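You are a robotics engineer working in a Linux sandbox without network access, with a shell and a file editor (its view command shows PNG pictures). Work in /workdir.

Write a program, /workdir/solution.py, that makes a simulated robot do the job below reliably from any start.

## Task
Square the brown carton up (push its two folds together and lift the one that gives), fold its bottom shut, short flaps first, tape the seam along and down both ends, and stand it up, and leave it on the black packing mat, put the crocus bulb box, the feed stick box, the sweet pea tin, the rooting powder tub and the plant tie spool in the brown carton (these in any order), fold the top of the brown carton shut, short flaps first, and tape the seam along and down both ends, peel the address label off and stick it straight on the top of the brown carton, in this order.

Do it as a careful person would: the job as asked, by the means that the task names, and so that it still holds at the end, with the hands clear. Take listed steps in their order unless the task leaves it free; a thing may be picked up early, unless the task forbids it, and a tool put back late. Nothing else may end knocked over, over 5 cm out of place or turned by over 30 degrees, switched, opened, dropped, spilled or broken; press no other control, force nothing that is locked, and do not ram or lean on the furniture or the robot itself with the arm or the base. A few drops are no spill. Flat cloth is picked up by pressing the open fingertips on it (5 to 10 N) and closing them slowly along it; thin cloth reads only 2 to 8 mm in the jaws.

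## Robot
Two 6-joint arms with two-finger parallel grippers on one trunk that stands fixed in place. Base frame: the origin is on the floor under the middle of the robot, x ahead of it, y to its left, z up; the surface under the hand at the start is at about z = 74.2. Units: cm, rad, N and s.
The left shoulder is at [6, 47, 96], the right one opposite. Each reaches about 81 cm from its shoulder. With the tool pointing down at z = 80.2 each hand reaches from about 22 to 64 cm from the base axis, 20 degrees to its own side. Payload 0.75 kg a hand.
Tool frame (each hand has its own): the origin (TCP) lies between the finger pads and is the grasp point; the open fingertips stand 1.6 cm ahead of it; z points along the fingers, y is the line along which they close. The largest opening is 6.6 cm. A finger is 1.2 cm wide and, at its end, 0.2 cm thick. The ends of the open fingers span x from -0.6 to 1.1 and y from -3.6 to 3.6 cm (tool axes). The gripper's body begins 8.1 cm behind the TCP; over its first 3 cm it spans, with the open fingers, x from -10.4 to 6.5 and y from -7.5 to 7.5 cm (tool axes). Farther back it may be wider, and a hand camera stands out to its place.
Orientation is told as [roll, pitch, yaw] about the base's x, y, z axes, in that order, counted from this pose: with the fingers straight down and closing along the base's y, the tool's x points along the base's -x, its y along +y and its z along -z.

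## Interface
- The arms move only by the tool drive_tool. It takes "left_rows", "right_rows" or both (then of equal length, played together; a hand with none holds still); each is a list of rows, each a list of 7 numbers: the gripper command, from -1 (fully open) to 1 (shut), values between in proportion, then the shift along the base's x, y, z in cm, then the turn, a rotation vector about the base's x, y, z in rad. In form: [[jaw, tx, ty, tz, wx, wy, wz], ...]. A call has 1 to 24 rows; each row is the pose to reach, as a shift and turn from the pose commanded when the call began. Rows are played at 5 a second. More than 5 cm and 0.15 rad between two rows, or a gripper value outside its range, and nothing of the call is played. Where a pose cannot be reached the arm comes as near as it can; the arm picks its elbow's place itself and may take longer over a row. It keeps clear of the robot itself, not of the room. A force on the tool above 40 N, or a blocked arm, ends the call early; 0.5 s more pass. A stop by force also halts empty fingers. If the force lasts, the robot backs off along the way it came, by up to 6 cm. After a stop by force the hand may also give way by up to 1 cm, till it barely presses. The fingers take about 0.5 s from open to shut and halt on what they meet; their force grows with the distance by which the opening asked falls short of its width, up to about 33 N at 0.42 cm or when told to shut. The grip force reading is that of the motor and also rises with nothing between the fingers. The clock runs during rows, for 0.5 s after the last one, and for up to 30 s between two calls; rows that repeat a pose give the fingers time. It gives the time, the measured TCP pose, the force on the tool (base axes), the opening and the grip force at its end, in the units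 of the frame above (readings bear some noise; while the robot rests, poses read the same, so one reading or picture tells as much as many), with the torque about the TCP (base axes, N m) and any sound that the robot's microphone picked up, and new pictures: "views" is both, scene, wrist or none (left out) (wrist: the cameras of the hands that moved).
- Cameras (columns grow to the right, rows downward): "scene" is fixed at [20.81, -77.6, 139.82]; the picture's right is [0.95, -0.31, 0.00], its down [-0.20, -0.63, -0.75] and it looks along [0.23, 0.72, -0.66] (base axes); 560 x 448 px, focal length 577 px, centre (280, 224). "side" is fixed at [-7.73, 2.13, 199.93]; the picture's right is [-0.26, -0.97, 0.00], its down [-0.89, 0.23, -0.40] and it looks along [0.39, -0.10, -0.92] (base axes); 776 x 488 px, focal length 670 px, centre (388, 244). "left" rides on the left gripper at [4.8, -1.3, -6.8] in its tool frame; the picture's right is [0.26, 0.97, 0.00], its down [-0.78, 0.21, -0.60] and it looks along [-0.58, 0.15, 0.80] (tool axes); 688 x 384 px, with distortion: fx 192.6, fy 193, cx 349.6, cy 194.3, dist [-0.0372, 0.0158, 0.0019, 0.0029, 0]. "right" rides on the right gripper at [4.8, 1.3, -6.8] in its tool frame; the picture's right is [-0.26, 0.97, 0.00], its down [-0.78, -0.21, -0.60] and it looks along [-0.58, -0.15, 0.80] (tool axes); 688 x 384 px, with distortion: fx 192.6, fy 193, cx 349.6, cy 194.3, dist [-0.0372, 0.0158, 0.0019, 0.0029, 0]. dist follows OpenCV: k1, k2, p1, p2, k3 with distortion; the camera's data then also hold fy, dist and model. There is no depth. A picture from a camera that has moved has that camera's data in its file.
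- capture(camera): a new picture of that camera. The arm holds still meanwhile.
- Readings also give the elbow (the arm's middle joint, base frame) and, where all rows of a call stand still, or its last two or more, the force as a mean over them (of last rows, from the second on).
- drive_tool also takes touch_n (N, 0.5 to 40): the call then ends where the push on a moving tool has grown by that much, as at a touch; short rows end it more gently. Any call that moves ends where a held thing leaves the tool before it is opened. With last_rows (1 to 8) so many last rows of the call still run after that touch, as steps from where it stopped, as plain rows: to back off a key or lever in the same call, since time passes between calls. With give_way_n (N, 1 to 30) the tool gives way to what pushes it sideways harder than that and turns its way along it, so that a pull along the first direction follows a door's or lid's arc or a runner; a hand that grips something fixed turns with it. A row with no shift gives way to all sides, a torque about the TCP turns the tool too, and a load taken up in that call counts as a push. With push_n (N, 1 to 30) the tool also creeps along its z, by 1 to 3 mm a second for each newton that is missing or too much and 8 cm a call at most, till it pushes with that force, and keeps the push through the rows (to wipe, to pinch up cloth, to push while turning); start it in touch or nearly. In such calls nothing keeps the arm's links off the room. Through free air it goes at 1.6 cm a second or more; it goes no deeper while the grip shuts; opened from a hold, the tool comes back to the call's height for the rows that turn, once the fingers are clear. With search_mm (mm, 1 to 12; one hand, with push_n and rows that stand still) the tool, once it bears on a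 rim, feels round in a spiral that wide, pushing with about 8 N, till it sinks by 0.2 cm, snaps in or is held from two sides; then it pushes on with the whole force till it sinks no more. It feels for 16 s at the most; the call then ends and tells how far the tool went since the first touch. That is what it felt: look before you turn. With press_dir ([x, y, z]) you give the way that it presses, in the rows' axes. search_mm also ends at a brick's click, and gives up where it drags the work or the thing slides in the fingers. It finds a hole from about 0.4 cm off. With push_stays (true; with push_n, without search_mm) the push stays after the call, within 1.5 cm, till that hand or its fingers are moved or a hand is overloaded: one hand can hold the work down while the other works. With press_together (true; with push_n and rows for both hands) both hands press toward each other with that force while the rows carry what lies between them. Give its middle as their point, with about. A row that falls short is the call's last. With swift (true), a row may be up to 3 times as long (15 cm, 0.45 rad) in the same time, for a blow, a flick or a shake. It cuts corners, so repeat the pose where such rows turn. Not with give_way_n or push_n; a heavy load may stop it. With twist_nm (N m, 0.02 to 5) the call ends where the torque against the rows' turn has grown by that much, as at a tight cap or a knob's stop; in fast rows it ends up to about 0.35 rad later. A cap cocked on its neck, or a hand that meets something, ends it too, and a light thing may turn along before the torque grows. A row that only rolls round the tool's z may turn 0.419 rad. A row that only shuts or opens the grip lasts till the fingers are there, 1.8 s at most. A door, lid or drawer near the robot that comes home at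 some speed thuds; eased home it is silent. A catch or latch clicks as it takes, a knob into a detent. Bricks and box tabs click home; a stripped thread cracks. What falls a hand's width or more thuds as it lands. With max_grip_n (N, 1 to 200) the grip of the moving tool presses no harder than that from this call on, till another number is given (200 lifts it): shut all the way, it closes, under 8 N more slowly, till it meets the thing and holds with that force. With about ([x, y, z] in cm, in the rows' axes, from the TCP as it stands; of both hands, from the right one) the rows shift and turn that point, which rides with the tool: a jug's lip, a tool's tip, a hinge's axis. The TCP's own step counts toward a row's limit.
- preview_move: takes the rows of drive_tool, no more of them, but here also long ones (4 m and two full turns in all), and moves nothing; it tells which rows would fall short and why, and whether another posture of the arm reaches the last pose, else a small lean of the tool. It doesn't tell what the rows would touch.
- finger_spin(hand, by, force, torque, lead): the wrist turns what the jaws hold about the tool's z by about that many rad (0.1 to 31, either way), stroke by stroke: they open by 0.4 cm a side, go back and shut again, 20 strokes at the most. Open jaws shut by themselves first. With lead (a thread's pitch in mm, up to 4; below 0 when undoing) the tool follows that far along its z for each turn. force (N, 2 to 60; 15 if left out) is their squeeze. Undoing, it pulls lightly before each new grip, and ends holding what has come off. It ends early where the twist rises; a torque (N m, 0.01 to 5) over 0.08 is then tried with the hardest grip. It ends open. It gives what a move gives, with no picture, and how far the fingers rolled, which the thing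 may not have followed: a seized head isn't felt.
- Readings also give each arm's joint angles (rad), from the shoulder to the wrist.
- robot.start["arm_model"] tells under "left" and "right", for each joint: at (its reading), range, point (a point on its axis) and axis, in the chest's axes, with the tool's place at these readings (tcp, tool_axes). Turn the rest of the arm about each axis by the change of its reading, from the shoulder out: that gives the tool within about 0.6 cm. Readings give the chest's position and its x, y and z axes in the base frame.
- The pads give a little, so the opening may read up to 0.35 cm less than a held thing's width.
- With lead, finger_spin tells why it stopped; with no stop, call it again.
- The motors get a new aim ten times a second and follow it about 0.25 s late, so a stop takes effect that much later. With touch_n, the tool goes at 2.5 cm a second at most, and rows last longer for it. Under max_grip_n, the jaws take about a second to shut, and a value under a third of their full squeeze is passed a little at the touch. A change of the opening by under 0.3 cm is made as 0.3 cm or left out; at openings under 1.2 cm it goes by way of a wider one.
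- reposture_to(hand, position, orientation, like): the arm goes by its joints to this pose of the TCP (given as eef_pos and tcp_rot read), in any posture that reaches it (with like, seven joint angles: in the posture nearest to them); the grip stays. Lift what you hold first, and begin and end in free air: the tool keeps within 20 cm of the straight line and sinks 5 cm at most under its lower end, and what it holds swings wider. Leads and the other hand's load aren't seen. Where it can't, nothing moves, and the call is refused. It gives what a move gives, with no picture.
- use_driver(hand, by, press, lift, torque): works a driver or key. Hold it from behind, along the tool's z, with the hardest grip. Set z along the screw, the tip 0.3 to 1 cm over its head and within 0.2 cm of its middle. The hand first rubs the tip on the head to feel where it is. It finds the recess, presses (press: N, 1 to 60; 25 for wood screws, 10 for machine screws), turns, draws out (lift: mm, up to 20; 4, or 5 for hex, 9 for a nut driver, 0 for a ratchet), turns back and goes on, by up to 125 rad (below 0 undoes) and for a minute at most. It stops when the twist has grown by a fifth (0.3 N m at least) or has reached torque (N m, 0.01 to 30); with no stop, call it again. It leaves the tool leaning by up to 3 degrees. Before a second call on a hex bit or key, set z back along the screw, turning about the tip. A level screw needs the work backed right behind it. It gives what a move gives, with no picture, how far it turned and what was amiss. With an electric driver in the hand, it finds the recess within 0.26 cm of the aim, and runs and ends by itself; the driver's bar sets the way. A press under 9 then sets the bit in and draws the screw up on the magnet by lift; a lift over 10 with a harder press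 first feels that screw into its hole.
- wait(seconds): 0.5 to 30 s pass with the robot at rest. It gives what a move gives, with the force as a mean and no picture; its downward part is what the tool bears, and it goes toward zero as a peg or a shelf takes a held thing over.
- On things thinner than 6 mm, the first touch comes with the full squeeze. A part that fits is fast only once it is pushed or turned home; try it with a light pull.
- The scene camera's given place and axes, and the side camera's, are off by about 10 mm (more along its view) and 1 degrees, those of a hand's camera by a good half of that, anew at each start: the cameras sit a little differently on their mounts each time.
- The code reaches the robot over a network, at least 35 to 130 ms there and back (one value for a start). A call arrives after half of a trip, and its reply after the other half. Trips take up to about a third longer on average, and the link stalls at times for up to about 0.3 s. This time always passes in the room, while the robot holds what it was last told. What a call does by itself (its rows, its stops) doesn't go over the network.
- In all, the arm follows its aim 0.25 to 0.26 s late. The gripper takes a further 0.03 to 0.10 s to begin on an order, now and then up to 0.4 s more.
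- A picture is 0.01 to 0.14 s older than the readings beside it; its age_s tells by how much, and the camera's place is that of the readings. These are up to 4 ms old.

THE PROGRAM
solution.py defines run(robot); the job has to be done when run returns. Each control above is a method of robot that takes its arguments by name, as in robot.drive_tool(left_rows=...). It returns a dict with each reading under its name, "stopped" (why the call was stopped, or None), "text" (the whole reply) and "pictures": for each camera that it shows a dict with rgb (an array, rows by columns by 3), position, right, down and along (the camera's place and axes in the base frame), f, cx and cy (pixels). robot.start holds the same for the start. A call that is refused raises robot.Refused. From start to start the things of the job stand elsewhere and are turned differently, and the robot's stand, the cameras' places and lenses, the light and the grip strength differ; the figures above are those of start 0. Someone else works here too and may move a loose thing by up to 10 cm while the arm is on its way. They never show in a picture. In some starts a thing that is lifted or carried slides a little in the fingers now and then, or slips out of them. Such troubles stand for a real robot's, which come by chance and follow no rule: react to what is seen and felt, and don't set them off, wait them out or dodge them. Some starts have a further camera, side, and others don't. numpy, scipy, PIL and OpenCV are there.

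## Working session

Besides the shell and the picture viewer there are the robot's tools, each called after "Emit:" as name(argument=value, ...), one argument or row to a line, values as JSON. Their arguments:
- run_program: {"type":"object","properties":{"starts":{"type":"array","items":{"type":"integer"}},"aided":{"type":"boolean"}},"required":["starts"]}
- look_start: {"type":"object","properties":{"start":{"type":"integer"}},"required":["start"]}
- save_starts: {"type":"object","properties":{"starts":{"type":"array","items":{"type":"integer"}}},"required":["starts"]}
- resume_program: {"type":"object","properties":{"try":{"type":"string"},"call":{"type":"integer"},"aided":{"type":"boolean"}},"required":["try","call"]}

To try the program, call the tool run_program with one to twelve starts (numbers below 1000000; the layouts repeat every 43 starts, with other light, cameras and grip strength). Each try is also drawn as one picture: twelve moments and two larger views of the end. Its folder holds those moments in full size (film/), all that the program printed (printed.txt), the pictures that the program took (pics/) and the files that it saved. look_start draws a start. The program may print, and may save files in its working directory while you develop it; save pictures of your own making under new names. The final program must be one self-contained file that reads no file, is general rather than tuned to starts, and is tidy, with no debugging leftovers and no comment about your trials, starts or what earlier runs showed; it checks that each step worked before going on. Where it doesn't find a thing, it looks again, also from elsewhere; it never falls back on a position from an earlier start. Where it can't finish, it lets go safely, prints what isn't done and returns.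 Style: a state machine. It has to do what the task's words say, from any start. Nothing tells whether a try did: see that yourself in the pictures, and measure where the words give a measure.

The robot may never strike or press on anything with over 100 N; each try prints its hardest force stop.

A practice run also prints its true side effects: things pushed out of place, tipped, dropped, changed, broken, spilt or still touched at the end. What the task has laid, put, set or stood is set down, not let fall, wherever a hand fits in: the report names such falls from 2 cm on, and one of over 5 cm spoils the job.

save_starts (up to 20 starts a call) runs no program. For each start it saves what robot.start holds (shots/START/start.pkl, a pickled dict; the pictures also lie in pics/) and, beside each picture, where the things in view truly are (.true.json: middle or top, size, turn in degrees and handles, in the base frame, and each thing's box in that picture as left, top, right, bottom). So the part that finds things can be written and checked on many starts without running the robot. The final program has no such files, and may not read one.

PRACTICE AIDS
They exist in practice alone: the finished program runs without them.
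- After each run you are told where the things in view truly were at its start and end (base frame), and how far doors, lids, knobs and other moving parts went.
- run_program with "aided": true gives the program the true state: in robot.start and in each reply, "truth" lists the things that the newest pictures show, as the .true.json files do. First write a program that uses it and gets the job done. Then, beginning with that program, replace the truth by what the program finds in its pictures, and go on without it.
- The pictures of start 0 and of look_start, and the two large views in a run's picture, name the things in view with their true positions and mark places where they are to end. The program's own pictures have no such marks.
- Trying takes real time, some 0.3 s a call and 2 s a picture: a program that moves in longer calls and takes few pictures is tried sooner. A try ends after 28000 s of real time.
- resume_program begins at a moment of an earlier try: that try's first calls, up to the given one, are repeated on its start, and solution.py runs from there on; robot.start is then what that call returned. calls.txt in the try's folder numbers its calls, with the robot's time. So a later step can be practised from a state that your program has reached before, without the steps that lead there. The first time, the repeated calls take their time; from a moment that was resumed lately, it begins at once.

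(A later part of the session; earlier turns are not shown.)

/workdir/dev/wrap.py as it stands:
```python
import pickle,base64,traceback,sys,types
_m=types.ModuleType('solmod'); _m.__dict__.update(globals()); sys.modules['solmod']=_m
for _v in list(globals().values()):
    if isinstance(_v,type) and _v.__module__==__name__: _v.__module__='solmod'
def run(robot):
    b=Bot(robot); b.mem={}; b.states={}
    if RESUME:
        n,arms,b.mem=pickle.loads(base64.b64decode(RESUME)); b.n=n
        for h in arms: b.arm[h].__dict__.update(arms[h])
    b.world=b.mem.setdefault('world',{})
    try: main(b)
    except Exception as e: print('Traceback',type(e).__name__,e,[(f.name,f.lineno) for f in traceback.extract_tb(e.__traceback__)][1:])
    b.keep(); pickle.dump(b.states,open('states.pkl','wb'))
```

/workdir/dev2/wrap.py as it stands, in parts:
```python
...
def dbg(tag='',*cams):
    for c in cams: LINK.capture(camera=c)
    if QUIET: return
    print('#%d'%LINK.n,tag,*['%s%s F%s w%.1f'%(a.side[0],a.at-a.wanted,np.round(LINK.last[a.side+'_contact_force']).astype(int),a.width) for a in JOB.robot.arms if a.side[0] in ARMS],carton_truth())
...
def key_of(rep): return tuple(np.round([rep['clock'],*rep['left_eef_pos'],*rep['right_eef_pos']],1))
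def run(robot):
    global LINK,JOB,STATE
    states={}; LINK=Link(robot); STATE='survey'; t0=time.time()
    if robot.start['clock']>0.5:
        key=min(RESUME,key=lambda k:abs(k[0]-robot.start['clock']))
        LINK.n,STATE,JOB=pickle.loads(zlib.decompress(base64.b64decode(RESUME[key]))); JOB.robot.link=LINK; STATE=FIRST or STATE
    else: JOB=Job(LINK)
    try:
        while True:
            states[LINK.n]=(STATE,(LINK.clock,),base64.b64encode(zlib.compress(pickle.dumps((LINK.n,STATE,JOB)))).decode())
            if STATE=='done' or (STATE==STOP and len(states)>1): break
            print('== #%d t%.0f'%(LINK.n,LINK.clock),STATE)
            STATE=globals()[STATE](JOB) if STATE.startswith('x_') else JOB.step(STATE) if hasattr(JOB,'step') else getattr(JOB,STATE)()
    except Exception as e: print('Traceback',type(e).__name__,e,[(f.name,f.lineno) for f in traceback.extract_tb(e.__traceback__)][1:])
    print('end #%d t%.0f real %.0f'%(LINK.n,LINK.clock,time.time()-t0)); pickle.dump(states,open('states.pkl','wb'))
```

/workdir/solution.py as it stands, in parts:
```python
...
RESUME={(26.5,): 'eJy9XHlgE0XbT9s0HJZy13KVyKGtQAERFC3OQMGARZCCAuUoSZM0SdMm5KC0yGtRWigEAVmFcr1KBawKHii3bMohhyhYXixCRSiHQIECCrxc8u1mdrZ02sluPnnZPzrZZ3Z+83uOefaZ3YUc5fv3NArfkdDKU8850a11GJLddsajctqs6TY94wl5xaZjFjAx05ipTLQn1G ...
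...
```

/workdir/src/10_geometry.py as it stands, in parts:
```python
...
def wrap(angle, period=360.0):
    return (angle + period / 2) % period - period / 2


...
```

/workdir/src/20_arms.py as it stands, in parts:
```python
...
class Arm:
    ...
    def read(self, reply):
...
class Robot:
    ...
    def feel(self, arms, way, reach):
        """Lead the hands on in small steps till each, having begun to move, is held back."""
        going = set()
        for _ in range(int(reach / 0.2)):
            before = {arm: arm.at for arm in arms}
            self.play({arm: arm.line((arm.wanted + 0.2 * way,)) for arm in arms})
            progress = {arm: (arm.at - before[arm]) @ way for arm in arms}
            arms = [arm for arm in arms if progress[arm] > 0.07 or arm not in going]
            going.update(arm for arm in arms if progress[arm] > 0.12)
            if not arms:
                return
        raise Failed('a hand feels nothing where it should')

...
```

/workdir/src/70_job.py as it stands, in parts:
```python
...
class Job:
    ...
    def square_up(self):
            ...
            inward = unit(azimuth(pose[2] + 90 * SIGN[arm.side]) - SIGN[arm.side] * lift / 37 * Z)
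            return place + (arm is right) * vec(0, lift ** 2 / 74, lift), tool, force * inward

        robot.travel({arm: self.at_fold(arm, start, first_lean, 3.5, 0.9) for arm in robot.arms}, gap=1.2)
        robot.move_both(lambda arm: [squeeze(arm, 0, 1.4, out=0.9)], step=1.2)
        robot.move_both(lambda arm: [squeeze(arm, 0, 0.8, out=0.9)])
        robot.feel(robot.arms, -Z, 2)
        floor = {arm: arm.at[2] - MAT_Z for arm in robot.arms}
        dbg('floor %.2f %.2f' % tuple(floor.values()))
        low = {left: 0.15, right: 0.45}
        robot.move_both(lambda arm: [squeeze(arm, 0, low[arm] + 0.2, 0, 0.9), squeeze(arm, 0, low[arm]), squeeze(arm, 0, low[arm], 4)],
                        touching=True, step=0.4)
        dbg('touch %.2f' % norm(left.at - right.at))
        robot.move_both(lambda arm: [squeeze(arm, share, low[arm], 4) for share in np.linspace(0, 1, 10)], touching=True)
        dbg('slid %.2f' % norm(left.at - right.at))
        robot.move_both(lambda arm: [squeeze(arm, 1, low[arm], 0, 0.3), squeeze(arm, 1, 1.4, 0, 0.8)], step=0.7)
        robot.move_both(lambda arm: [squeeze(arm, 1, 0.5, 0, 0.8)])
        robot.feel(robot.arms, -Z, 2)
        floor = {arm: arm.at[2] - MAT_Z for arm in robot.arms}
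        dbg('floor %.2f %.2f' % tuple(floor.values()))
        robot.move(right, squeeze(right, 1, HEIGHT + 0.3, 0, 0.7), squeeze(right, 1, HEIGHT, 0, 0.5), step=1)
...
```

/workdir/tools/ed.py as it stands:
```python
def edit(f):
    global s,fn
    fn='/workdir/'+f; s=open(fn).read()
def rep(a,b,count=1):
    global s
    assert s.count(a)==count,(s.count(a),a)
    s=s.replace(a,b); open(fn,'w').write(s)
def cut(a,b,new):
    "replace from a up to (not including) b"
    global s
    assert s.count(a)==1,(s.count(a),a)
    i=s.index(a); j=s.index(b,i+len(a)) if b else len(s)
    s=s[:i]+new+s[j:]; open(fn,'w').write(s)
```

Emit:
run_program(
  starts=[24,0,21],
  aided=true,
)

```text
start 24: the program ran to its end; ended at 75 s after 55 calls; force stops 0; side effects: sw carton is still touched; sw carton back is still touched; sw carton left is still touched; picture: runs/086_start24/film.png
truly, at the start (base frame, cm): brown carton middle [37.5, -7.2, 74.4], turned -110.0 degrees; black packing mat top [38.5, -12.0, 74.2], turned 90.0 degrees; crocus bulb box middle [37.9, 27.1, 76.0], turned 179.0 degrees; brown carton inside top [33.3, -5.7, 82.0], turned -110.0 degrees; feed stick box middle [30.1, 16.7, 75.2], turned -48.0 degrees; sweet pea tin middle [42.8, 12.7, 75.2], turned 11.0 degrees; rooting powder tub middle [54.6, 14.7, 76.0], turned -57.0 degrees; plant tie spool middle [57.0, 7.0, 76.0], turned -80.0 degrees; address label middle [61.6, -22.2, 81.5], turned -86.0 degrees; brown carton left bottom flap middle [30.7, -1.1, 75.0], turned to 0.0 degrees (shut 90.0, open 0.0); brown carton left wall middle [38.7, -3.9, 75.0], turned to 2.0 degrees (shut 90.0, open 0.0); brown carton front bottom flap middle [29.2, -4.2, 74.4], turned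 to 0.0 degrees (shut 90.0, open 0.0); brown carton back wall middle [32.5, -21.3, 75.3], turned to 178.0 degrees (shut 90.0, open 0.0); brown carton back bottom flap middle [24.2, -18.4, 75.3], turned to 0.0 degrees (shut 90.0, open 0.0); brown carton right wall middle [31.4, -24.7, 74.6], turned to 2.0 degrees (shut 90.0, open 0.0); brown carton right bottom flap middle [23.4, -21.8, 74.6], turned to -0.0 degrees (shut 90.0, open 0.0)
truly, at the end (base frame, cm): black packing mat top [38.5, -12.0, 74.2], turned 90.0 degrees; crocus bulb box middle [37.9, 27.1, 76.0], turned 179.0 degrees; brown carton inside top [34.4, -6.1, 82.1], turned -90.0 degrees; feed stick box middle [30.1, 16.7, 75.2], turned -48.0 degrees; sweet pea tin middle [42.8, 12.7, 75.2], turned 11.0 degrees; rooting powder tub middle [54.6, 14.7, 76.0], turned -57.0 degrees; plant tie spool middle [57.0, 7.0, 76.0], turned -80.0 degrees; address label middle [61.6, -22.2, 81.5], turned -86.0 degrees; brown carton right wall middle [39.0, -24.1, 77.3], turned to 22.8 degrees (shut 90.0, open 0.0); brown carton left wall middle [38.8, -1.9, 77.7], turned to 22.8 degrees (shut 90.0, open 0.0); brown carton back wall middle [38.9, -19.9, 80.6], turned to 157.2 degrees (shut 90.0, open 0.0); brown carton right top flap middle [47.5, -24.0, 77.3], turned to -0.0 degrees (shut 90.0, open 0.0); brown carton right bottom flap middle [30.5, -24.1, 77.3], turned to -0.0 degrees (shut 90.0, open 0.0); brown carton left top flap middle [47.3, -1.9, 77.7], turned to 0.0 degrees (shut 90.0, open 0.0); brown carton back top flap middle [47.8, -19.9, 80.6], turned to 0.0 degrees (shut 90.0, open 0.0); brown carton left bottom flap middle [30.3, -2.0, 77.7], turned to 0.0 degrees (shut 90.0, open 0.0)
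truly, parts that move: brown carton left bottom flap turns from 90 (shut) to 0 (open) degrees: 0 at the start, 0 to 0 on the way, 0 at the end; brown carton left wall turns from 90 (shut) to 0 (open) degrees: 2 at the start, 2 to 22.8 on the way, 22.8 at the end; brown carton front bottom flap turns from 90 (shut) to 0 (open) degrees: 0 at the start, 0 to 0 on the way, 0 at the end; brown carton back wall turns from 90 (shut) to 0 (open) degrees: 178 at the start, 157.2 to 178 on the way, 157.2 at the end; brown carton back bottom flap turns from 90 (shut) to 0 (open) degrees: 0 at the start, 0 to 0 on the way, 0 at the end; brown carton right wall turns from 90 (shut) to 0 (open) degrees: 2 at the start, 2 to 22.8 on the way, 22.8 at the end; brown carton right bottom flap turns from 90 (shut) to 0 (open) degrees: -0 at the start, -0 to -0 on the way, -0 at the end; brown carton back top flap turns from 90 (shut) to 0 (open) degrees: 0 at the start, 0 to 0 on the way, 0 at the end
== #0 t0 survey
== #27 t25 square_up
#31 see carton [ 35.  -14.1 -19.5] q1.7 moved 0.2 bw178 lw2 rw2
#40 floor 0.18 0.01 l[0.1 0.1 0.2] F[-7  6  3] w5.3 r[0.3 0.3 0.4] F[-2 -6 14] w6.6 bw178 lw2 rw2
#41 touch 37.22 l[ 0.1 -0.   0.1] F[-6 12  3] w5.3 r[ 0.  -0.1  0. ] F[ -6 -11   9] w6.6 bw178 lw2 rw2
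#42 slid 37.22 l[ 0.4  0.  -0.1] F[ 7 -2 -4] w5.3 r[ 0.  -0.1 -0. ] F[-4 -5  3] w6.6 bw178 lw2 rw2
#47 floor 0.29 -0.02 l[ 0.2 -0.3  0.2] F[-1  2  3] w5.3 r[-0.2  0.1  0.1] F[-1 -2 10] w6.6 bw178 lw2 rw2
#51 flat 37.23 h 0.99 l[0.6 0.2 0.2] F[-6 19  5] w5.3 r[0.2 0.1 0.2] F[ -3 -10   1] w6.6 bw177 lw2 rw2
#52 f8 0.00 l[ 0.3 -0.1  0.2] F[-6 16  4] w5.3 r[-0.  -0.2 -0.1] F[ 0 -8 -3] w6.6 bw177 lw2 rw2
#53 f10 -0.04 l[ 0.3 -0.2  0.2] F[-3 13  3] w5.3 r[ 0.1 -0.2  0. ] F[ 3 -9 -1] w6.6 bw175 lw4 rw4
#54 f12 -0.13 l[ 0.3 -0.2  0.2] F[-4 16  2] w5.3 r[ 0.  -0.1  0. ] F[  0 -11  -2] w6.6 bw170 lw9 rw9
#55 f14 -0.70 l[ 0.2 -0.5  0.2] F[-4 19  1] w5.3 r[0.  0.2 0.1] F[  0 -12  -2] w6.6 bw157 lw22 rw22
end #55 t75 real 77

start 0: the program ran to its end; ended at 77 s after 51 calls; force stops 0; side effects: none; picture: runs/086_start0/film.png
truly, at the start (base frame, cm): brown carton middle [38.5, -14.5, 74.4], turned -90.0 degrees; black packing mat top [38.5, -22.0, 74.2], turned 90.0 degrees; crocus bulb box middle [30.7, 15.2, 76.0], turned -66.0 degrees; brown carton inside top [34.0, -14.5, 82.0], turned -90.0 degrees; feed stick box middle [43.2, 7.0, 75.2], turned 80.0 degrees; sweet pea tin middle [52.8, 13.8, 75.1], turned -177.0 degrees; rooting powder tub middle [55.6, 5.7, 76.0], turned -179.0 degrees; plant tie spool middle [54.8, -19.5, 76.2], turned -24.0 degrees; address label middle [61.5, -32.0, 81.5], turned -90.0 degrees; hanging planter middle [57.0, 26.0, 121.1], turned 90.0 degrees; brown carton back wall middle [38.5, -29.5, 75.3], turned to 178.0 degrees (shut 90.0, open 0.0); brown carton back bottom flap middle [29.6, -29.5, 75.3], turned to 0.0 degrees (shut 90.0, open 0.0); brown carton left wall middle [38.5, -11.0, 75.0], turned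 to 2.0 degrees (shut 90.0, open 0.0); brown carton front bottom flap middle [29.6, -14.5, 74.4], turned to 0.0 degrees (shut 90.0, open 0.0); brown carton left bottom flap middle [30.0, -11.0, 75.0], turned to 0.0 degrees (shut 90.0, open 0.0); brown carton right wall middle [38.5, -33.0, 74.6], turned to 2.0 degrees (shut 90.0, open 0.0)
truly, at the end (base frame, cm): brown carton middle [38.8, -13.4, 74.4], turned -91.0 degrees; black packing mat top [38.5, -22.0, 74.2], turned 90.0 degrees; crocus bulb box middle [30.7, 15.2, 76.0], turned -66.0 degrees; brown carton inside top [34.4, -13.4, 82.0], turned -91.0 degrees; feed stick box middle [43.2, 7.0, 75.2], turned 80.0 degrees; sweet pea tin middle [52.8, 13.8, 75.1], turned -177.0 degrees; rooting powder tub middle [55.6, 5.7, 76.0], turned -179.0 degrees; plant tie spool middle [54.8, -19.5, 76.2], turned -24.0 degrees; address label middle [61.5, -32.0, 81.5], turned -90.0 degrees; brown carton left wall middle [38.9, -9.9, 75.0], turned to 2.0 degrees (shut 90.0, open 0.0); brown carton right wall middle [38.6, -32.0, 74.6], turned to 2.0 degrees (shut 90.0, open 0.0); brown carton left bottom flap middle [30.4, -9.8, 75.0], turned to 0.0 degrees (shut 90.0, open 0.0); brown carton back wall middle [38.6, -28.4, 75.3], turned to 178.0 degrees (shut 90.0, open 0.0); brown carton left top flap middle [47.4, -10.1, 75.0], turned to 0.0 degrees (shut 90.0, open 0.0); brown carton front bottom flap middle [30.0, -13.3, 74.4], turned to 0.0 degrees (shut 90.0, open 0.0); brown carton right top flap middle [47.1, -32.1, 74.6], turned to -0.0 degrees (shut 90.0, open 0.0)
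truly, parts that move: brown carton back wall turns from 90 (shut) to 0 (open) degrees: 178 at the start, 178 to 178 on the way, 178 at the end; brown carton back bottom flap turns from 90 (shut) to 0 (open) degrees: 0 at the start, 0 to 0 on the way, 0 at the end; brown carton left wall turns from 90 (shut) to 0 (open) degrees: 2 at the start, 2 to 2 on the way, 2 at the end; brown carton front bottom flap turns from 90 (shut) to 0 (open) degrees: 0 at the start, 0 to 0 on the way, 0 at the end; brown carton left bottom flap turns from 90 (shut) to 0 (open) degrees: 0 at the start, 0 to 0 on the way, 0 at the end; brown carton right wall turns from 90 (shut) to 0 (open) degrees: 2 at the start, 2 to 2 on the way, 2 at the end; brown carton right bottom flap turns from 90 (shut) to 0 (open) degrees: -0 at the start, -0 to -0 on the way, -0 at the end; brown carton front top flap turns from 90 (shut) to 0 (open) degrees: 0 at the start, 0 to 0 on the way, 0 at the end
== #0 t0 survey
== #27 t27 square_up
#31 see carton [ 38.6 -21.6   0.3] q1.8 moved 0.2 _[ 38.5 -14.5  74.4] y-90 t0 bw178 lw2 rw2
#39 floor -0.03 0.05 l[ 0.   0.2 -0. ] F[-7  8  4] w5.3 r[-0.1 -0.1  0.2] F[-3 -2 12] w6.6 _[ 38.5 -14.5  74.4] y-90 t0 bw178 lw2 rw2
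#40 touch 35.94 l[-0.4 -1.   0.6] F[1 0 3] w5.3 r[ 0.1  0.2 -0.1] F[-4 -4  1] w6.6 _[ 38.5 -14.3  74.4] y-90 t0 bw178 lw2 rw2
#41 slid 35.69 l[-0.6 -1.   0.7] F[-7  9  3] w5.3 r[0.1 0.4 0.1] F[-5 -2  2] w6.6 _[ 38.6 -14.2  74.4] y-90 t0 bw178 lw2 rw2
#46 floor 0.39 0.06 l[-0.1 -0.   0.3] F[-6  8  7] w5.3 r[ 0.1 -0.   0.1] F[-1  0  7] w6.6 _[ 38.7 -13.8  74.4] y-90 t0 bw178 lw2 rw2
#50 flat 35.19 h 0.93 l[-0.6 -1.2  0.8] F[-6  8  2] w5.3 r[0.2 0.7 0.2] F[ 0 -1 -2] w6.6 _[ 38.8 -13.8  74.4] y-91 t0 bw178 lw2 rw2
#51 f8 -1.13 l[-1.2 -1.9  0.9] F[-4  7  2] w5.3 r[-0.2  1.1  0. ] F[ 0  0 -4] w6.6 _[ 38.8 -13.4  74.4] y-91 t0 bw178 lw2 rw2
end #51 t77 real 77

start 21: the program ran to its end; ended at 82 s after 56 calls; force stops 0; side effects: sw carton is still touched; sw carton back is still touched; sw carton left is still touched; picture: runs/086_start21/film.png
truly, at the start (base frame, cm): brown carton middle [38.5, 0.5, 74.4], turned -90.0 degrees; black packing mat top [38.5, -7.0, 74.2], turned 90.0 degrees; crocus bulb box middle [33.4, 27.2, 76.0], turned -89.0 degrees; brown carton inside top [34.0, 0.5, 82.0], turned -90.0 degrees; feed stick box middle [42.5, 24.8, 75.2], turned -70.0 degrees; sweet pea tin middle [54.4, 19.2, 75.1], turned -37.0 degrees; rooting powder tub middle [56.6, 27.4, 76.0], turned -85.0 degrees; plant tie spool middle [56.5, 3.4, 76.0], turned 29.0 degrees; address label middle [61.5, -17.0, 81.5], turned -90.0 degrees; hanging planter middle [57.0, 41.0, 121.1], turned 90.0 degrees; brown carton front bottom flap middle [29.6, 0.5, 74.4], turned to 0.0 degrees (shut 90.0, open 0.0); brown carton back bottom flap middle [29.6, -14.5, 75.3], turned to 0.0 degrees (shut 90.0, open 0.0); brown carton left wall middle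 [38.5, 4.0, 75.0], turned to 2.0 degrees (shut 90.0, open 0.0); brown carton left bottom flap middle [30.0, 4.0, 75.0], turned to 0.0 degrees (shut 90.0, open 0.0); brown carton back wall middle [38.5, -14.5, 75.3], turned to 178.0 degrees (shut 90.0, open 0.0); brown carton left top flap middle [47.0, 4.0, 75.0], turned to 0.0 degrees (shut 90.0, open 0.0)
truly, at the end (base frame, cm): brown carton middle [39.3, 0.3, 74.4], turned -90.0 degrees; black packing mat top [38.5, -7.0, 74.2], turned 90.0 degrees; crocus bulb box middle [33.4, 27.2, 76.0], turned -89.0 degrees; brown carton inside top [34.8, 0.3, 82.1], turned -90.0 degrees; feed stick box middle [42.5, 24.8, 75.2], turned -70.0 degrees; sweet pea tin middle [54.4, 19.2, 75.1], turned -37.0 degrees; rooting powder tub middle [56.6, 27.4, 76.0], turned -85.0 degrees; plant tie spool middle [56.5, 3.4, 76.0], turned 29.0 degrees; address label middle [61.5, -17.0, 81.5], turned -90.0 degrees; brown carton right wall middle [39.2, -17.7, 77.3], turned to 22.7 degrees (shut 90.0, open 0.0); brown carton left wall middle [39.3, 4.4, 77.7], turned to 22.7 degrees (shut 90.0, open 0.0); brown carton back wall middle [39.2, -13.5, 80.5], turned to 157.3 degrees (shut 90.0, open 0.0); brown carton right bottom flap middle [30.7, -17.7, 77.3], turned to -0.0 degrees (shut 90.0, open 0.0); brown carton right top flap middle [47.7, -17.7, 77.3], turned to -0.0 degrees (shut 90.0, open 0.0); brown carton left top flap middle [47.8, 4.4, 77.7], turned to 0.0 degrees (shut 90.0, open 0.0); brown carton back bottom flap middle [30.4, -13.5, 80.5], turned to 0.0 degrees (shut 90.0, open 0.0)
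truly, parts that move: brown carton front bottom flap turns from 90 (shut) to 0 (open) degrees: 0 at the start, 0 to 0 on the way, 0 at the end; brown carton back bottom flap turns from 90 (shut) to 0 (open) degrees: 0 at the start, 0 to 0 on the way, 0 at the end; brown carton left wall turns from 90 (shut) to 0 (open) degrees: 2 at the start, 2 to 22.7 on the way, 22.7 at the end; brown carton left bottom flap turns from 90 (shut) to 0 (open) degrees: 0 at the start, 0 to 0 on the way, 0 at the end; brown carton back wall turns from 90 (shut) to 0 (open) degrees: 178 at the start, 157.3 to 178 on the way, 157.3 at the end; brown carton left top flap turns from 90 (shut) to 0 (open) degrees: 0 at the start, 0 to 0 on the way, 0 at the end; brown carton back top flap turns from 90 (shut) to 0 (open) degrees: 0 at the start, 0 to 0 on the way, 0 at the end; brown carton front top flap turns from 90 (shut) to 0 (open) degrees: 0 at the start, 0 to 0 on the way, 0 at the end
== #0 t0 survey
== #27 t28 square_up
#31 see carton [38.2 -7.2  0.3] q1.7 moved 0.2 _[38.5  0.5 74.4] y-90 t0 bw178 lw2 rw2
#39 floor 0.07 -0.07 l[ 0.1 -0.1  0.1] F[-6  3  4] w5.3 r[0.  0.  0.1] F[-5 -3  9] w6.6 _[38.5  0.5 74.4] y-90 t0 bw178 lw2 rw2
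#40 touch 37.31 l[ 0.1  0.2 -0. ] F[-5 10  4] w5.3 r[ 0.1 -0.   0. ] F[-3 -7  2] w6.6 _[38.5  0.2 74.4] y-90 t0 bw178 lw2 rw2
#41 slid 37.27 l[0.2 0.1 0. ] F[-3  7  2] w5.3 r[ 0.  -0.1 -0. ] F[-6 -9  2] w6.6 _[39.4  0.6 74.4] y-91 t0 bw178 lw2 rw2
#47 floor 0.08 -0.05 l[0.  0.  0.3] F[-4  4  8] w5.3 r[-0.  -0.1  0.1] F[-1 -2  8] w6.6 _[39.5  0.6 74.4] y-91 t0 bw178 lw2 rw2
#51 flat 37.29 h 1.11 l[0.6 0.4 0.3] F[-5 15  7] w5.3 r[0.1 0.3 0.4] F[ -4 -11   1] w6.6 _[39.5  0.9 74.4] y-90 t0 bw178 lw2 rw2
#52 f8 0.01 l[0.6 0.1 0.3] F[-4 13  6] w5.3 r[ 0.1 -0.  -0.1] F[-1 -9 -5] w6.6 _[39.4  0.7 75.8] y-90 t8 bw178 lw2 rw2
#53 f10 0.04 l[0.6 0.1 0.3] F[-6 17  4] w5.3 r[ 0.1 -0.  -0. ] F[ 1 -9 -2] w6.6 _[39.4  0.7 75.8] y-90 t8 bw178 lw2 rw2
#54 f12 0.02 l[0.6 0.1 0.3] F[-3 16  5] w5.3 r[ 0.1 -0.  -0. ] F[  0 -12  -3] w6.6 _[39.4  0.7 75.8] y-90 t8 bw178 lw2 rw2
#55 f14 0.01 l[0.6 0.1 0.3] F[-5 20  4] w5.3 r[ 0.1 -0.   0. ] F[ -2 -15  -2] w6.6 _[39.4  0.6 75.9] y-90 t8 bw178 lw2 rw2
#56 f16 -0.62 l[ 0.5 -0.2  0.4] F[-3 17  1] w5.3 r[0.  0.4 0.1] F[  1 -12  -2] w6.6 _[39.3  0.3 74.4] y-90 t0 bw157 lw22 rw22
end #56 t82 real 81
```

```bash
cd /workdir && sed -i "s/dbg('floor %.2f %.2f' % tuple(floor.values()))/dbg('floor %.2f %.2f' % tuple(floor.values()), 'left')/; s/dbg('touch %.2f' % norm(left.at - right.at))/dbg('touch %.2f %d' % (norm(left.at - right.at), first_lean), 'left', 'scene'); raise Failed/" src/70_job.py && ./mk -r 086 square_up STOP=bend_over FLAPS=zz; sed -i "s/; raise Failed$//" src/70_job.py
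```

```text
086_start0 27; 086_start21 27; 086_start24 27; 
```

Emit:
resume_program(
  try="086_start0",
  call=27,
  aided=true,
)

```text
start 0: the program ran to its end; ended at 42 s after 12 calls; force stops 0; side effects: hanging planter is still touched; picture: runs/087_start0/film.png
truly, at the start (base frame, cm): brown carton middle [38.5, -14.5, 74.4], turned -90.0 degrees; black packing mat top [38.5, -22.0, 74.2], turned 90.0 degrees; crocus bulb box middle [30.7, 15.2, 76.0], turned -66.0 degrees; brown carton inside top [34.0, -14.5, 82.0], turned -90.0 degrees; feed stick box middle [43.2, 7.0, 75.2], turned 80.0 degrees; sweet pea tin middle [52.8, 13.8, 75.1], turned -177.0 degrees; rooting powder tub middle [55.6, 5.7, 76.0], turned -179.0 degrees; plant tie spool middle [54.8, -19.5, 76.2], turned -24.0 degrees; address label middle [61.5, -32.0, 81.5], turned -90.0 degrees; hanging planter middle [57.0, 26.0, 121.1], turned 90.0 degrees; brown carton back wall middle [38.5, -29.5, 75.3], turned to 178.0 degrees (shut 90.0, open 0.0); brown carton back bottom flap middle [29.6, -29.5, 75.3], turned to 0.0 degrees (shut 90.0, open 0.0); brown carton left wall middle [38.5, -11.0, 75.0], turned to 2.0 degrees (shut 90.0, open 0.0); brown carton front bottom flap middle [29.6, -14.5, 74.4], turned to 0.0 degrees (shut 90.0, open 0.0); brown carton left bottom flap middle [30.0, -11.0, 75.0], turned to 0.0 degrees (shut 90.0, open 0.0); brown carton right wall middle [38.5, -33.0, 74.6], turned to 2.0 degrees (shut 90.0, open 0.0)
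truly, at the end (base frame, cm): brown carton middle [38.5, -14.5, 74.4], turned -90.0 degrees; black packing mat top [38.5, -22.0, 74.2], turned 90.0 degrees; crocus bulb box middle [30.7, 15.2, 76.0], turned -66.0 degrees; brown carton inside top [34.0, -14.5, 82.0], turned -90.0 degrees; feed stick box middle [43.2, 7.0, 75.2], turned 80.0 degrees; sweet pea tin middle [52.8, 13.8, 75.1], turned -177.0 degrees; rooting powder tub middle [55.6, 5.7, 76.0], turned -179.0 degrees; plant tie spool middle [54.8, -19.5, 76.2], turned -24.0 degrees; address label middle [61.5, -32.0, 81.5], turned -90.0 degrees; hanging planter middle [59.0, 26.9, 121.2], turned 94.0 degrees; brown carton back wall middle [38.5, -29.5, 75.3], turned to 178.0 degrees (shut 90.0, open 0.0); brown carton back top flap middle [47.4, -29.5, 75.3], turned to 0.0 degrees (shut 90.0, open 0.0); brown carton right wall middle [38.5, -33.0, 74.6], turned to 2.0 degrees (shut 90.0, open 0.0); brown carton right top flap middle [47.0, -33.0, 74.6], turned to -0.0 degrees (shut 90.0, open 0.0); brown carton back bottom flap middle [29.6, -29.5, 75.3], turned to 0.0 degrees (shut 90.0, open 0.0); brown carton front top flap middle [47.4, -14.5, 74.4], turned to 0.0 degrees (shut 90.0, open 0.0)
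truly, parts that move: brown carton back wall turns from 90 (shut) to 0 (open) degrees: 178 at the start, 178 to 178 on the way, 178 at the end; brown carton back bottom flap turns from 90 (shut) to 0 (open) degrees: 0 at the start, 0 to 0 on the way, 0 at the end; brown carton left wall turns from 90 (shut) to 0 (open) degrees: 2 at the start, 2 to 2 on the way, 2 at the end; brown carton front bottom flap turns from 90 (shut) to 0 (open) degrees: 0 at the start, 0 to 0 on the way, 0 at the end; brown carton left bottom flap turns from 90 (shut) to 0 (open) degrees: 0 at the start, 0 to 0 on the way, 0 at the end; brown carton right wall turns from 90 (shut) to 0 (open) degrees: 2 at the start, 2 to 2 on the way, 2 at the end; brown carton right bottom flap turns from 90 (shut) to 0 (open) degrees: -0 at the start, -0 to -0 on the way, -0 at the end; brown carton right top flap turns from 90 (shut) to 0 (open) degrees: -0 at the start, -0 to -0 on the way, -0 at the end
== #27 t28 square_up
#31 see carton [ 39.4 -22.1   1.5] q0.9 moved 15.2 _[ 38.5 -14.5  74.4] y-90 t0 bw178 rw2
#31 see carton [ 39.4 -22.7   1.6] q0.8 moved 15.7 _[ 38.5 -14.5  74.4] y-90 t0 bw178 rw2
#31 see carton [ 39.4 -22.7   1.6] q0.8 moved 0.2 _[ 38.5 -14.5  74.4] y-90 t0 bw178 rw2
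#35 see carton [ 39.8 -20.3   3.7] q0.9 moved 13.5 _[ 38.5 -14.5  74.4] y-90 t0 bw178 lw2 rw2
#35 see carton [ 39.7 -20.6   3.4] q0.9 moved 13.7 _[ 38.5 -14.5  74.4] y-90 t0 bw178 lw2 rw2
#35 see carton [ 39.8 -20.9   3.6] q0.9 moved 0.3 _[ 38.5 -14.5  74.4] y-90 t0 bw178 lw2 rw2
#39 see carton [ 38.7 -21.    0.1] q0.9 moved 14.0 _[ 38.5 -14.5  74.4] y-90 t0 bw178 rw2
#39 see carton [ 38.7 -21.2   0.2] q0.9 moved 14.2 _[ 38.5 -14.5  74.4] y-90 t0 bw178 rw2
#39 see carton [ 38.7 -21.3   0.1] q0.9 moved 0.1 _[ 38.5 -14.5  74.4] y-90 t0 bw178 rw2
Traceback Failed the carton is not to be seen [('square_up', 1229), ('locate', 1180)]
end #39 t41 real 20
```

```bash
cd /workdir && cat > /tmp/e.py <<'EOF'
exec(open('/workdir/tools/ed.py').read())
edit('dev2/wrap.py')
rep("key=min(RESUME,key=lambda k:abs(k[0]-robot.start['clock']))","key=min(RESUME,key=lambda k:sum(abs(a-b)*w for a,b,w in zip(k,key_of(robot.start),[0.1]+[1]*6)))")
rep("(STATE,(LINK.clock,),","(STATE,key_of(dict(LINK.last,clock=LINK.clock)),")
EOF
python3 /tmp/e.py; sed -i "s/first_lean), 'left', 'scene')$/first_lean), 'left', 'scene'); raise Failed/" src/70_job.py && ./mk -r 086_start0 square_up STOP=bend_over FLAPS=zz; sed -i "s/; raise Failed$//" src/70_job.py
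```

```text
086_start0 27; 
```

Emit:
resume_program(
  try="086_start0",
  call=27,
  aided=true,
)

```text
start 0: the program ran to its end; ended at 46 s after 17 calls; force stops 0; side effects: sw carton right is still touched; sw carton left is still touched; picture: runs/088_start0/film.png
truly, at the start (base frame, cm): brown carton middle [38.5, -14.5, 74.4], turned -90.0 degrees; black packing mat top [38.5, -22.0, 74.2], turned 90.0 degrees; crocus bulb box middle [30.7, 15.2, 76.0], turned -66.0 degrees; brown carton inside top [34.0, -14.5, 82.0], turned -90.0 degrees; feed stick box middle [43.2, 7.0, 75.2], turned 80.0 degrees; sweet pea tin middle [52.8, 13.8, 75.1], turned -177.0 degrees; rooting powder tub middle [55.6, 5.7, 76.0], turned -179.0 degrees; plant tie spool middle [54.8, -19.5, 76.2], turned -24.0 degrees; address label middle [61.5, -32.0, 81.5], turned -90.0 degrees; hanging planter middle [57.0, 26.0, 121.1], turned 90.0 degrees; brown carton back wall middle [38.5, -29.5, 75.3], turned to 178.0 degrees (shut 90.0, open 0.0); brown carton back bottom flap middle [29.6, -29.5, 75.3], turned to 0.0 degrees (shut 90.0, open 0.0); brown carton left wall middle [38.5, -11.0, 75.0], turned to 2.0 degrees (shut 90.0, open 0.0); brown carton front bottom flap middle [29.6, -14.5, 74.4], turned to 0.0 degrees (shut 90.0, open 0.0); brown carton left bottom flap middle [30.0, -11.0, 75.0], turned to 0.0 degrees (shut 90.0, open 0.0); brown carton right wall middle [38.5, -33.0, 74.6], turned to 2.0 degrees (shut 90.0, open 0.0)
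truly, at the end (base frame, cm): brown carton middle [38.4, -14.8, 74.4], turned -89.0 degrees; black packing mat top [38.5, -22.0, 74.2], turned 90.0 degrees; crocus bulb box middle [30.7, 15.2, 76.0], turned -66.0 degrees; brown carton inside top [33.9, -14.9, 82.0], turned -89.0 degrees; feed stick box middle [43.2, 7.0, 75.2], turned 80.0 degrees; sweet pea tin middle [52.8, 13.8, 75.1], turned -177.0 degrees; rooting powder tub middle [55.6, 5.7, 76.0], turned -179.0 degrees; plant tie spool middle [54.8, -19.5, 76.2], turned -24.0 degrees; address label middle [61.5, -32.0, 81.5], turned -90.0 degrees; brown carton right wall middle [38.7, -33.3, 74.6], turned to 2.0 degrees (shut 90.0, open 0.0); brown carton back wall middle [38.6, -29.8, 75.3], turned to 178.0 degrees (shut 90.0, open 0.0); brown carton left wall middle [38.3, -11.3, 75.0], turned to 2.0 degrees (shut 90.0, open 0.0); brown carton right top flap middle [47.2, -33.2, 74.6], turned to -0.0 degrees (shut 90.0, open 0.0); brown carton right bottom flap middle [30.2, -33.4, 74.6], turned to -0.0 degrees (shut 90.0, open 0.0); brown carton left top flap middle [46.8, -11.1, 75.0], turned to 0.0 degrees (shut 90.0, open 0.0); brown carton back top flap middle [47.5, -29.6, 75.3], turned to 0.0 degrees (shut 90.0, open 0.0)
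truly, parts that move: brown carton back wall turns from 90 (shut) to 0 (open) degrees: 178 at the start, 178 to 178 on the way, 178 at the end; brown carton back bottom flap turns from 90 (shut) to 0 (open) degrees: 0 at the start, 0 to 0 on the way, 0 at the end; brown carton left wall turns from 90 (shut) to 0 (open) degrees: 2 at the start, 2 to 2 on the way, 2 at the end; brown carton front bottom flap turns from 90 (shut) to 0 (open) degrees: 0 at the start, 0 to 0 on the way, 0 at the end; brown carton left bottom flap turns from 90 (shut) to 0 (open) degrees: 0 at the start, 0 to 0 on the way, 0 at the end; brown carton right wall turns from 90 (shut) to 0 (open) degrees: 2 at the start, 2 to 2 on the way, 2 at the end; brown carton right bottom flap turns from 90 (shut) to 0 (open) degrees: -0 at the start, -0 to -0 on the way, -0 at the end; brown carton right top flap turns from 90 (shut) to 0 (open) degrees: -0 at the start, -0 to -0 on the way, -0 at the end
== #27 t28 square_up
#31 see carton [ 38.6 -21.6   0.2] q1.8 moved 0.2 _[ 38.5 -14.5  74.4] y-90 t0 bw178 lw2 rw2
#41 floor 0.12 0.04 l[-0.   0.3 -0.3] F[-2  3  1] w5.3 r[0.3 0.  0.4] F[-8 -2 16] w6.6 _[ 38.5 -14.5  74.4] y-90 t0 bw178 lw2 rw2
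#44 touch 37.18 14 l[-0.1 -0.3  0.1] F[-4 10  3] w5.3 r[ 0.3 -0.4 -0.1] F[-3 -8  1] w6.6 _[ 38.4 -14.8  74.4] y-89 t0 bw178 lw2 rw2
Traceback Failed  [('square_up', 1256)]
end #44 t45 real 14
```

```bash
cd /workdir && cat > /tmp/e.py <<'EOF'
exec(open('/workdir/tools/ed.py').read())
edit('src/20_arms.py')
rep('''            arms = [arm for arm in arms if progress[arm] > 0.07 or arm not in going]
''','''            dbg('feel %s' % ['%.2f %.2f' % (progress[arm], (arm.wanted - arm.at) @ way) for arm in arms])
            arms = [arm for arm in arms
                    if progress[arm] > 0.07 or (arm.wanted - arm.at) @ way < (0.2 if arm in going else 0.6)]
''')
edit('src/70_job.py')
rep(", 'left')",")",2)
rep(", 'left', 'scene')",")")
EOF
python3 /tmp/e.py; ./mk -r 086_start0 square_up STOP=bend_over FLAPS=zz
```

```text
086_start0 27; 
```

Emit:
resume_program(
  try="086_start0",
  call=27,
  aided=true,
)

```text
start 0: the program ran to its end; ended at 64 s after 29 calls; force stops 0; side effects: sw carton is still touched; sw carton right is still touched; sw carton back is still touched; sw carton left is still touched; picture: runs/089_start0/film.png
truly, at the start (base frame, cm): brown carton middle [38.5, -14.5, 74.4], turned -90.0 degrees; black packing mat top [38.5, -22.0, 74.2], turned 90.0 degrees; crocus bulb box middle [30.7, 15.2, 76.0], turned -66.0 degrees; brown carton inside top [34.0, -14.5, 82.0], turned -90.0 degrees; feed stick box middle [43.2, 7.0, 75.2], turned 80.0 degrees; sweet pea tin middle [52.8, 13.8, 75.1], turned -177.0 degrees; rooting powder tub middle [55.6, 5.7, 76.0], turned -179.0 degrees; plant tie spool middle [54.8, -19.5, 76.2], turned -24.0 degrees; address label middle [61.5, -32.0, 81.5], turned -90.0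 degrees; hanging planter middle [57.0, 26.0, 121.1], turned 90.0 degrees; brown carton back wall middle [38.5, -29.5, 75.3], turned to 178.0 degrees (shut 90.0, open 0.0); brown carton back bottom flap middle [29.6, -29.5, 75.3], turned to 0.0 degrees (shut 90.0, open 0.0); brown carton left wall middle [38.5, -11.0, 75.0], turned to 2.0 degrees (shut 90.0, open 0.0); brown carton front bottom flap middle [29.6, -14.5, 74.4], turned to 0.0 degrees (shut 90.0, open 0.0); brown carton left bottom flap middle [30.0, -11.0, 75.0], turned to 0.0 degrees (shut 90.0, open 0.0); brown carton right wall middle [38.5, -33.0, 74.6], turned to 2.0 degrees (shut 90.0, open 0.0)
truly, at the end (base frame, cm): brown carton middle [38.3, -15.2, 74.4], turned -89.0 degrees; black packing mat top [38.5, -22.0, 74.2], turned 90.0 degrees; crocus bulb box middle [30.7, 15.2, 76.0], turned -66.0 degrees; brown carton inside top [33.8, -15.2, 82.1], turned -89.0 degrees; feed stick box middle [43.2, 7.0, 75.2], turned 80.0 degrees; sweet pea tin middle [52.8, 13.8, 75.1], turned -177.0 degrees; rooting powder tub middle [55.6, 5.7, 76.0], turned -179.0 degrees; plant tie spool middle [54.8, -19.5, 76.2], turned -24.0 degrees; address label middle [61.5, -32.0, 81.5], turned -90.0 degrees; brown carton right wall middle [38.5, -33.2, 77.3], turned to 23.0 degrees (shut 90.0, open 0.0); brown carton back wall middle [38.5, -29.0, 80.6], turned to 157.0 degrees (shut 90.0, open 0.0); brown carton left wall middle [38.2, -11.0, 77.7], turned to 23.0 degrees (shut 90.0, open 0.0); brown carton right top flap middle [47.0, -33.0, 77.3], turned to -0.0 degrees (shut 90.0, open 0.0); brown carton right bottom flap middle [30.0, -33.3, 77.3], turned to -0.0 degrees (shut 90.0, open 0.0); brown carton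 left top flap middle [46.7, -10.9, 77.7], turned to 0.0 degrees (shut 90.0, open 0.0); brown carton back top flap middle [47.4, -28.9, 80.6], turned to 0.0 degrees (shut 90.0, open 0.0)
truly, parts that move: brown carton back wall turns from 90 (shut) to 0 (open) degrees: 178 at the start, 157 to 178 on the way, 157 at the end; brown carton back bottom flap turns from 90 (shut) to 0 (open) degrees: 0 at the start, 0 to 0 on the way, 0 at the end; brown carton left wall turns from 90 (shut) to 0 (open) degrees: 2 at the start, 2 to 23 on the way, 23 at the end; brown carton front bottom flap turns from 90 (shut) to 0 (open) degrees: 0 at the start, 0 to 0 on the way, 0 at the end; brown carton left bottom flap turns from 90 (shut) to 0 (open) degrees: 0 at the start, 0 to 0 on the way, 0 at the end; brown carton right wall turns from 90 (shut) to 0 (open) degrees: 2 at the start, 2 to 23 on the way, 23 at the end; brown carton right bottom flap turns from 90 (shut) to 0 (open) degrees: -0 at the start, -0 to -0 on the way, -0 at the end; brown carton right top flap turns from 90 (shut) to 0 (open) degrees: -0 at the start, -0 to -0 on the way, -0 at the end
2
#36 feel ['0.24 -0.16', '0.25 0.05'] l[-0.2  0.1 -0.2] F[-2  4  3] w5.3 r[0.2 0.  0. ] F[-5  0  3] w6.6 _[ 38.5 -14.5  74.4] y-90 t0 bw178 lw2 rw2
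#37 feel ['0.24 -0.20', '0.18 0.07'] l[-0.2  0.2 -0.2] F[-4  6  4] w5.3 r[0.2 0.  0.1] F[-5  0  2] w6.6 _[ 38.5 -14.5  74.4] y-90 t0 bw178 lw2 rw2
#38 feel ['-0.00 -0.00', '0.15 0.12'] l[-0.2  0.1 -0. ] F[-3  5  9] w5.3 r[0.2 0.  0.1] F[-4 -1  3] w6.6 _[ 38.5 -14.5  74.4] y-90 t0 bw178 lw2 rw2
#39 feel ['0.00 0.20', '0.08 0.24'] l[-0.2  0.1  0.2] F[-5  7  7] w5.3 r[0.2 0.  0.2] F[-6 -1  7] w6.6 _[ 38.5 -14.5  74.4] y-90 t0 bw178 lw2 rw2
#40 feel ['0.01 0.39', '0.01 0.43'] l[-0.2  0.1  0.4] F[-7 12  9] w5.3 r[0.2 0.  0.4] F[-10  -4  16] w6.6 _[ 38.5 -14.5  74.4] y-90 t0 bw178 lw2 rw2
#40 floor -0.01 0.03 l[-0.2  0.1  0.4] F[-7 12  9] w5.3 r[0.2 0.  0.4] F[-10  -4  16] w6.6 _[ 38.5 -14.5  74.4] y-90 t0 bw178 lw2 rw2
#41 touch 37.24 14 l[-0.  -0.1  0.2] F[-7 14  4] w5.3 r[ 0.4 -0.3 -0. ] F[-3 -7  2] w6.6 _[ 38.5 -14.7  74.4] y-89 t0 bw178 lw2 rw2
#42 slid 36.33 l[-0.2 -0.6  0.5] F[-8 12  5] w5.3 r[0.1 0.2 0.1] F[-6 -2  1] w6.6 _[ 38.5 -14.4  74.4] y-90 t0 bw178 lw2 rw2
#45 feel ['0.52 0.07', '0.44 0.00'] l[ 0.1 -0.   0.1] F[0 1 2] w5.3 r[-0.   0.1  0. ] F[-5 -1  3] w6.6 _[ 38.5 -14.3  74.4] y-90 t0 bw178 lw2 rw2
#46 feel ['0.19 0.07', '0.16 0.04'] l[0.  0.  0.1] F[ 0 -1  2] w5.3 r[0.  0.1 0. ] F[-4 -2  2] w6.6 _[ 38.5 -14.3  74.4] y-90 t0 bw178 lw2 rw2
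#47 feel ['0.16 0.11', '0.13 0.11'] l[-0.   0.1  0.1] F[-6  9  5] w5.3 r[0.  0.1 0.1] F[-4 -2  6] w6.6 _[ 38.5 -14.3  74.4] y-90 t0 bw178 lw2 rw2
#48 feel ['0.02 0.29', '0.02 0.29'] l[0.  0.1 0.3] F[-7 11  7] w5.3 r[0.  0.1 0.3] F[-10  -2  12] w6.6 _[ 38.5 -14.3  74.4] y-90 t0 bw178 lw2 rw2
#48 floor -0.02 0.02 l[0.  0.1 0.3] F[-7 11  7] w5.3 r[0.  0.1 0.3] F[-10  -2  12] w6.6 _[ 38.5 -14.3  74.4] y-90 t0 bw178 lw2 rw2
#52 flat 37.18 h 0.85 l[0.4 0.1 0.3] F[-6 21  4] w5.3 r[0.1 0.1 0.1] F[-3 -9  0] w6.6 _[ 38.5 -14.5  74.4] y-90 t0 bw178 lw2 rw2
#53 f8 0.03 l[ 0.5 -0.2  0.4] F[0 7 0] w5.3 r[ 0.  -0.2 -0.1] F[-1 -8 -3] w6.6 _[ 38.4 -14.8  75.6] y-89 t6 bw174 lw5 rw5
#54 f10 0.05 l[ 0.5 -0.2  0.4] F[-4 15  0] w5.3 r[ 0.1 -0.2 -0.1] F[  0 -10  -3] w6.6 _[ 38.4 -14.8  75.6] y-89 t6 bw174 lw5 rw5
#55 f12 -0.13 l[ 0.4 -0.2  0.4] F[ 2 10 -1] w5.3 r[ 0.1 -0.1  0. ] F[ -2 -11  -2] w6.6 _[ 38.4 -14.9  75.2] y-89 t4 bw167 lw12 rw12
#56 f14 -0.61 l[ 0.3 -0.5  0.4] F[4 9 0] w5.3 r[0.  0.2 0.1] F[  0 -13  -1] w6.6 _[ 38.3 -15.2  74.4] y-89 t0 bw157 lw23 rw23
end #56 t64 real 24
```

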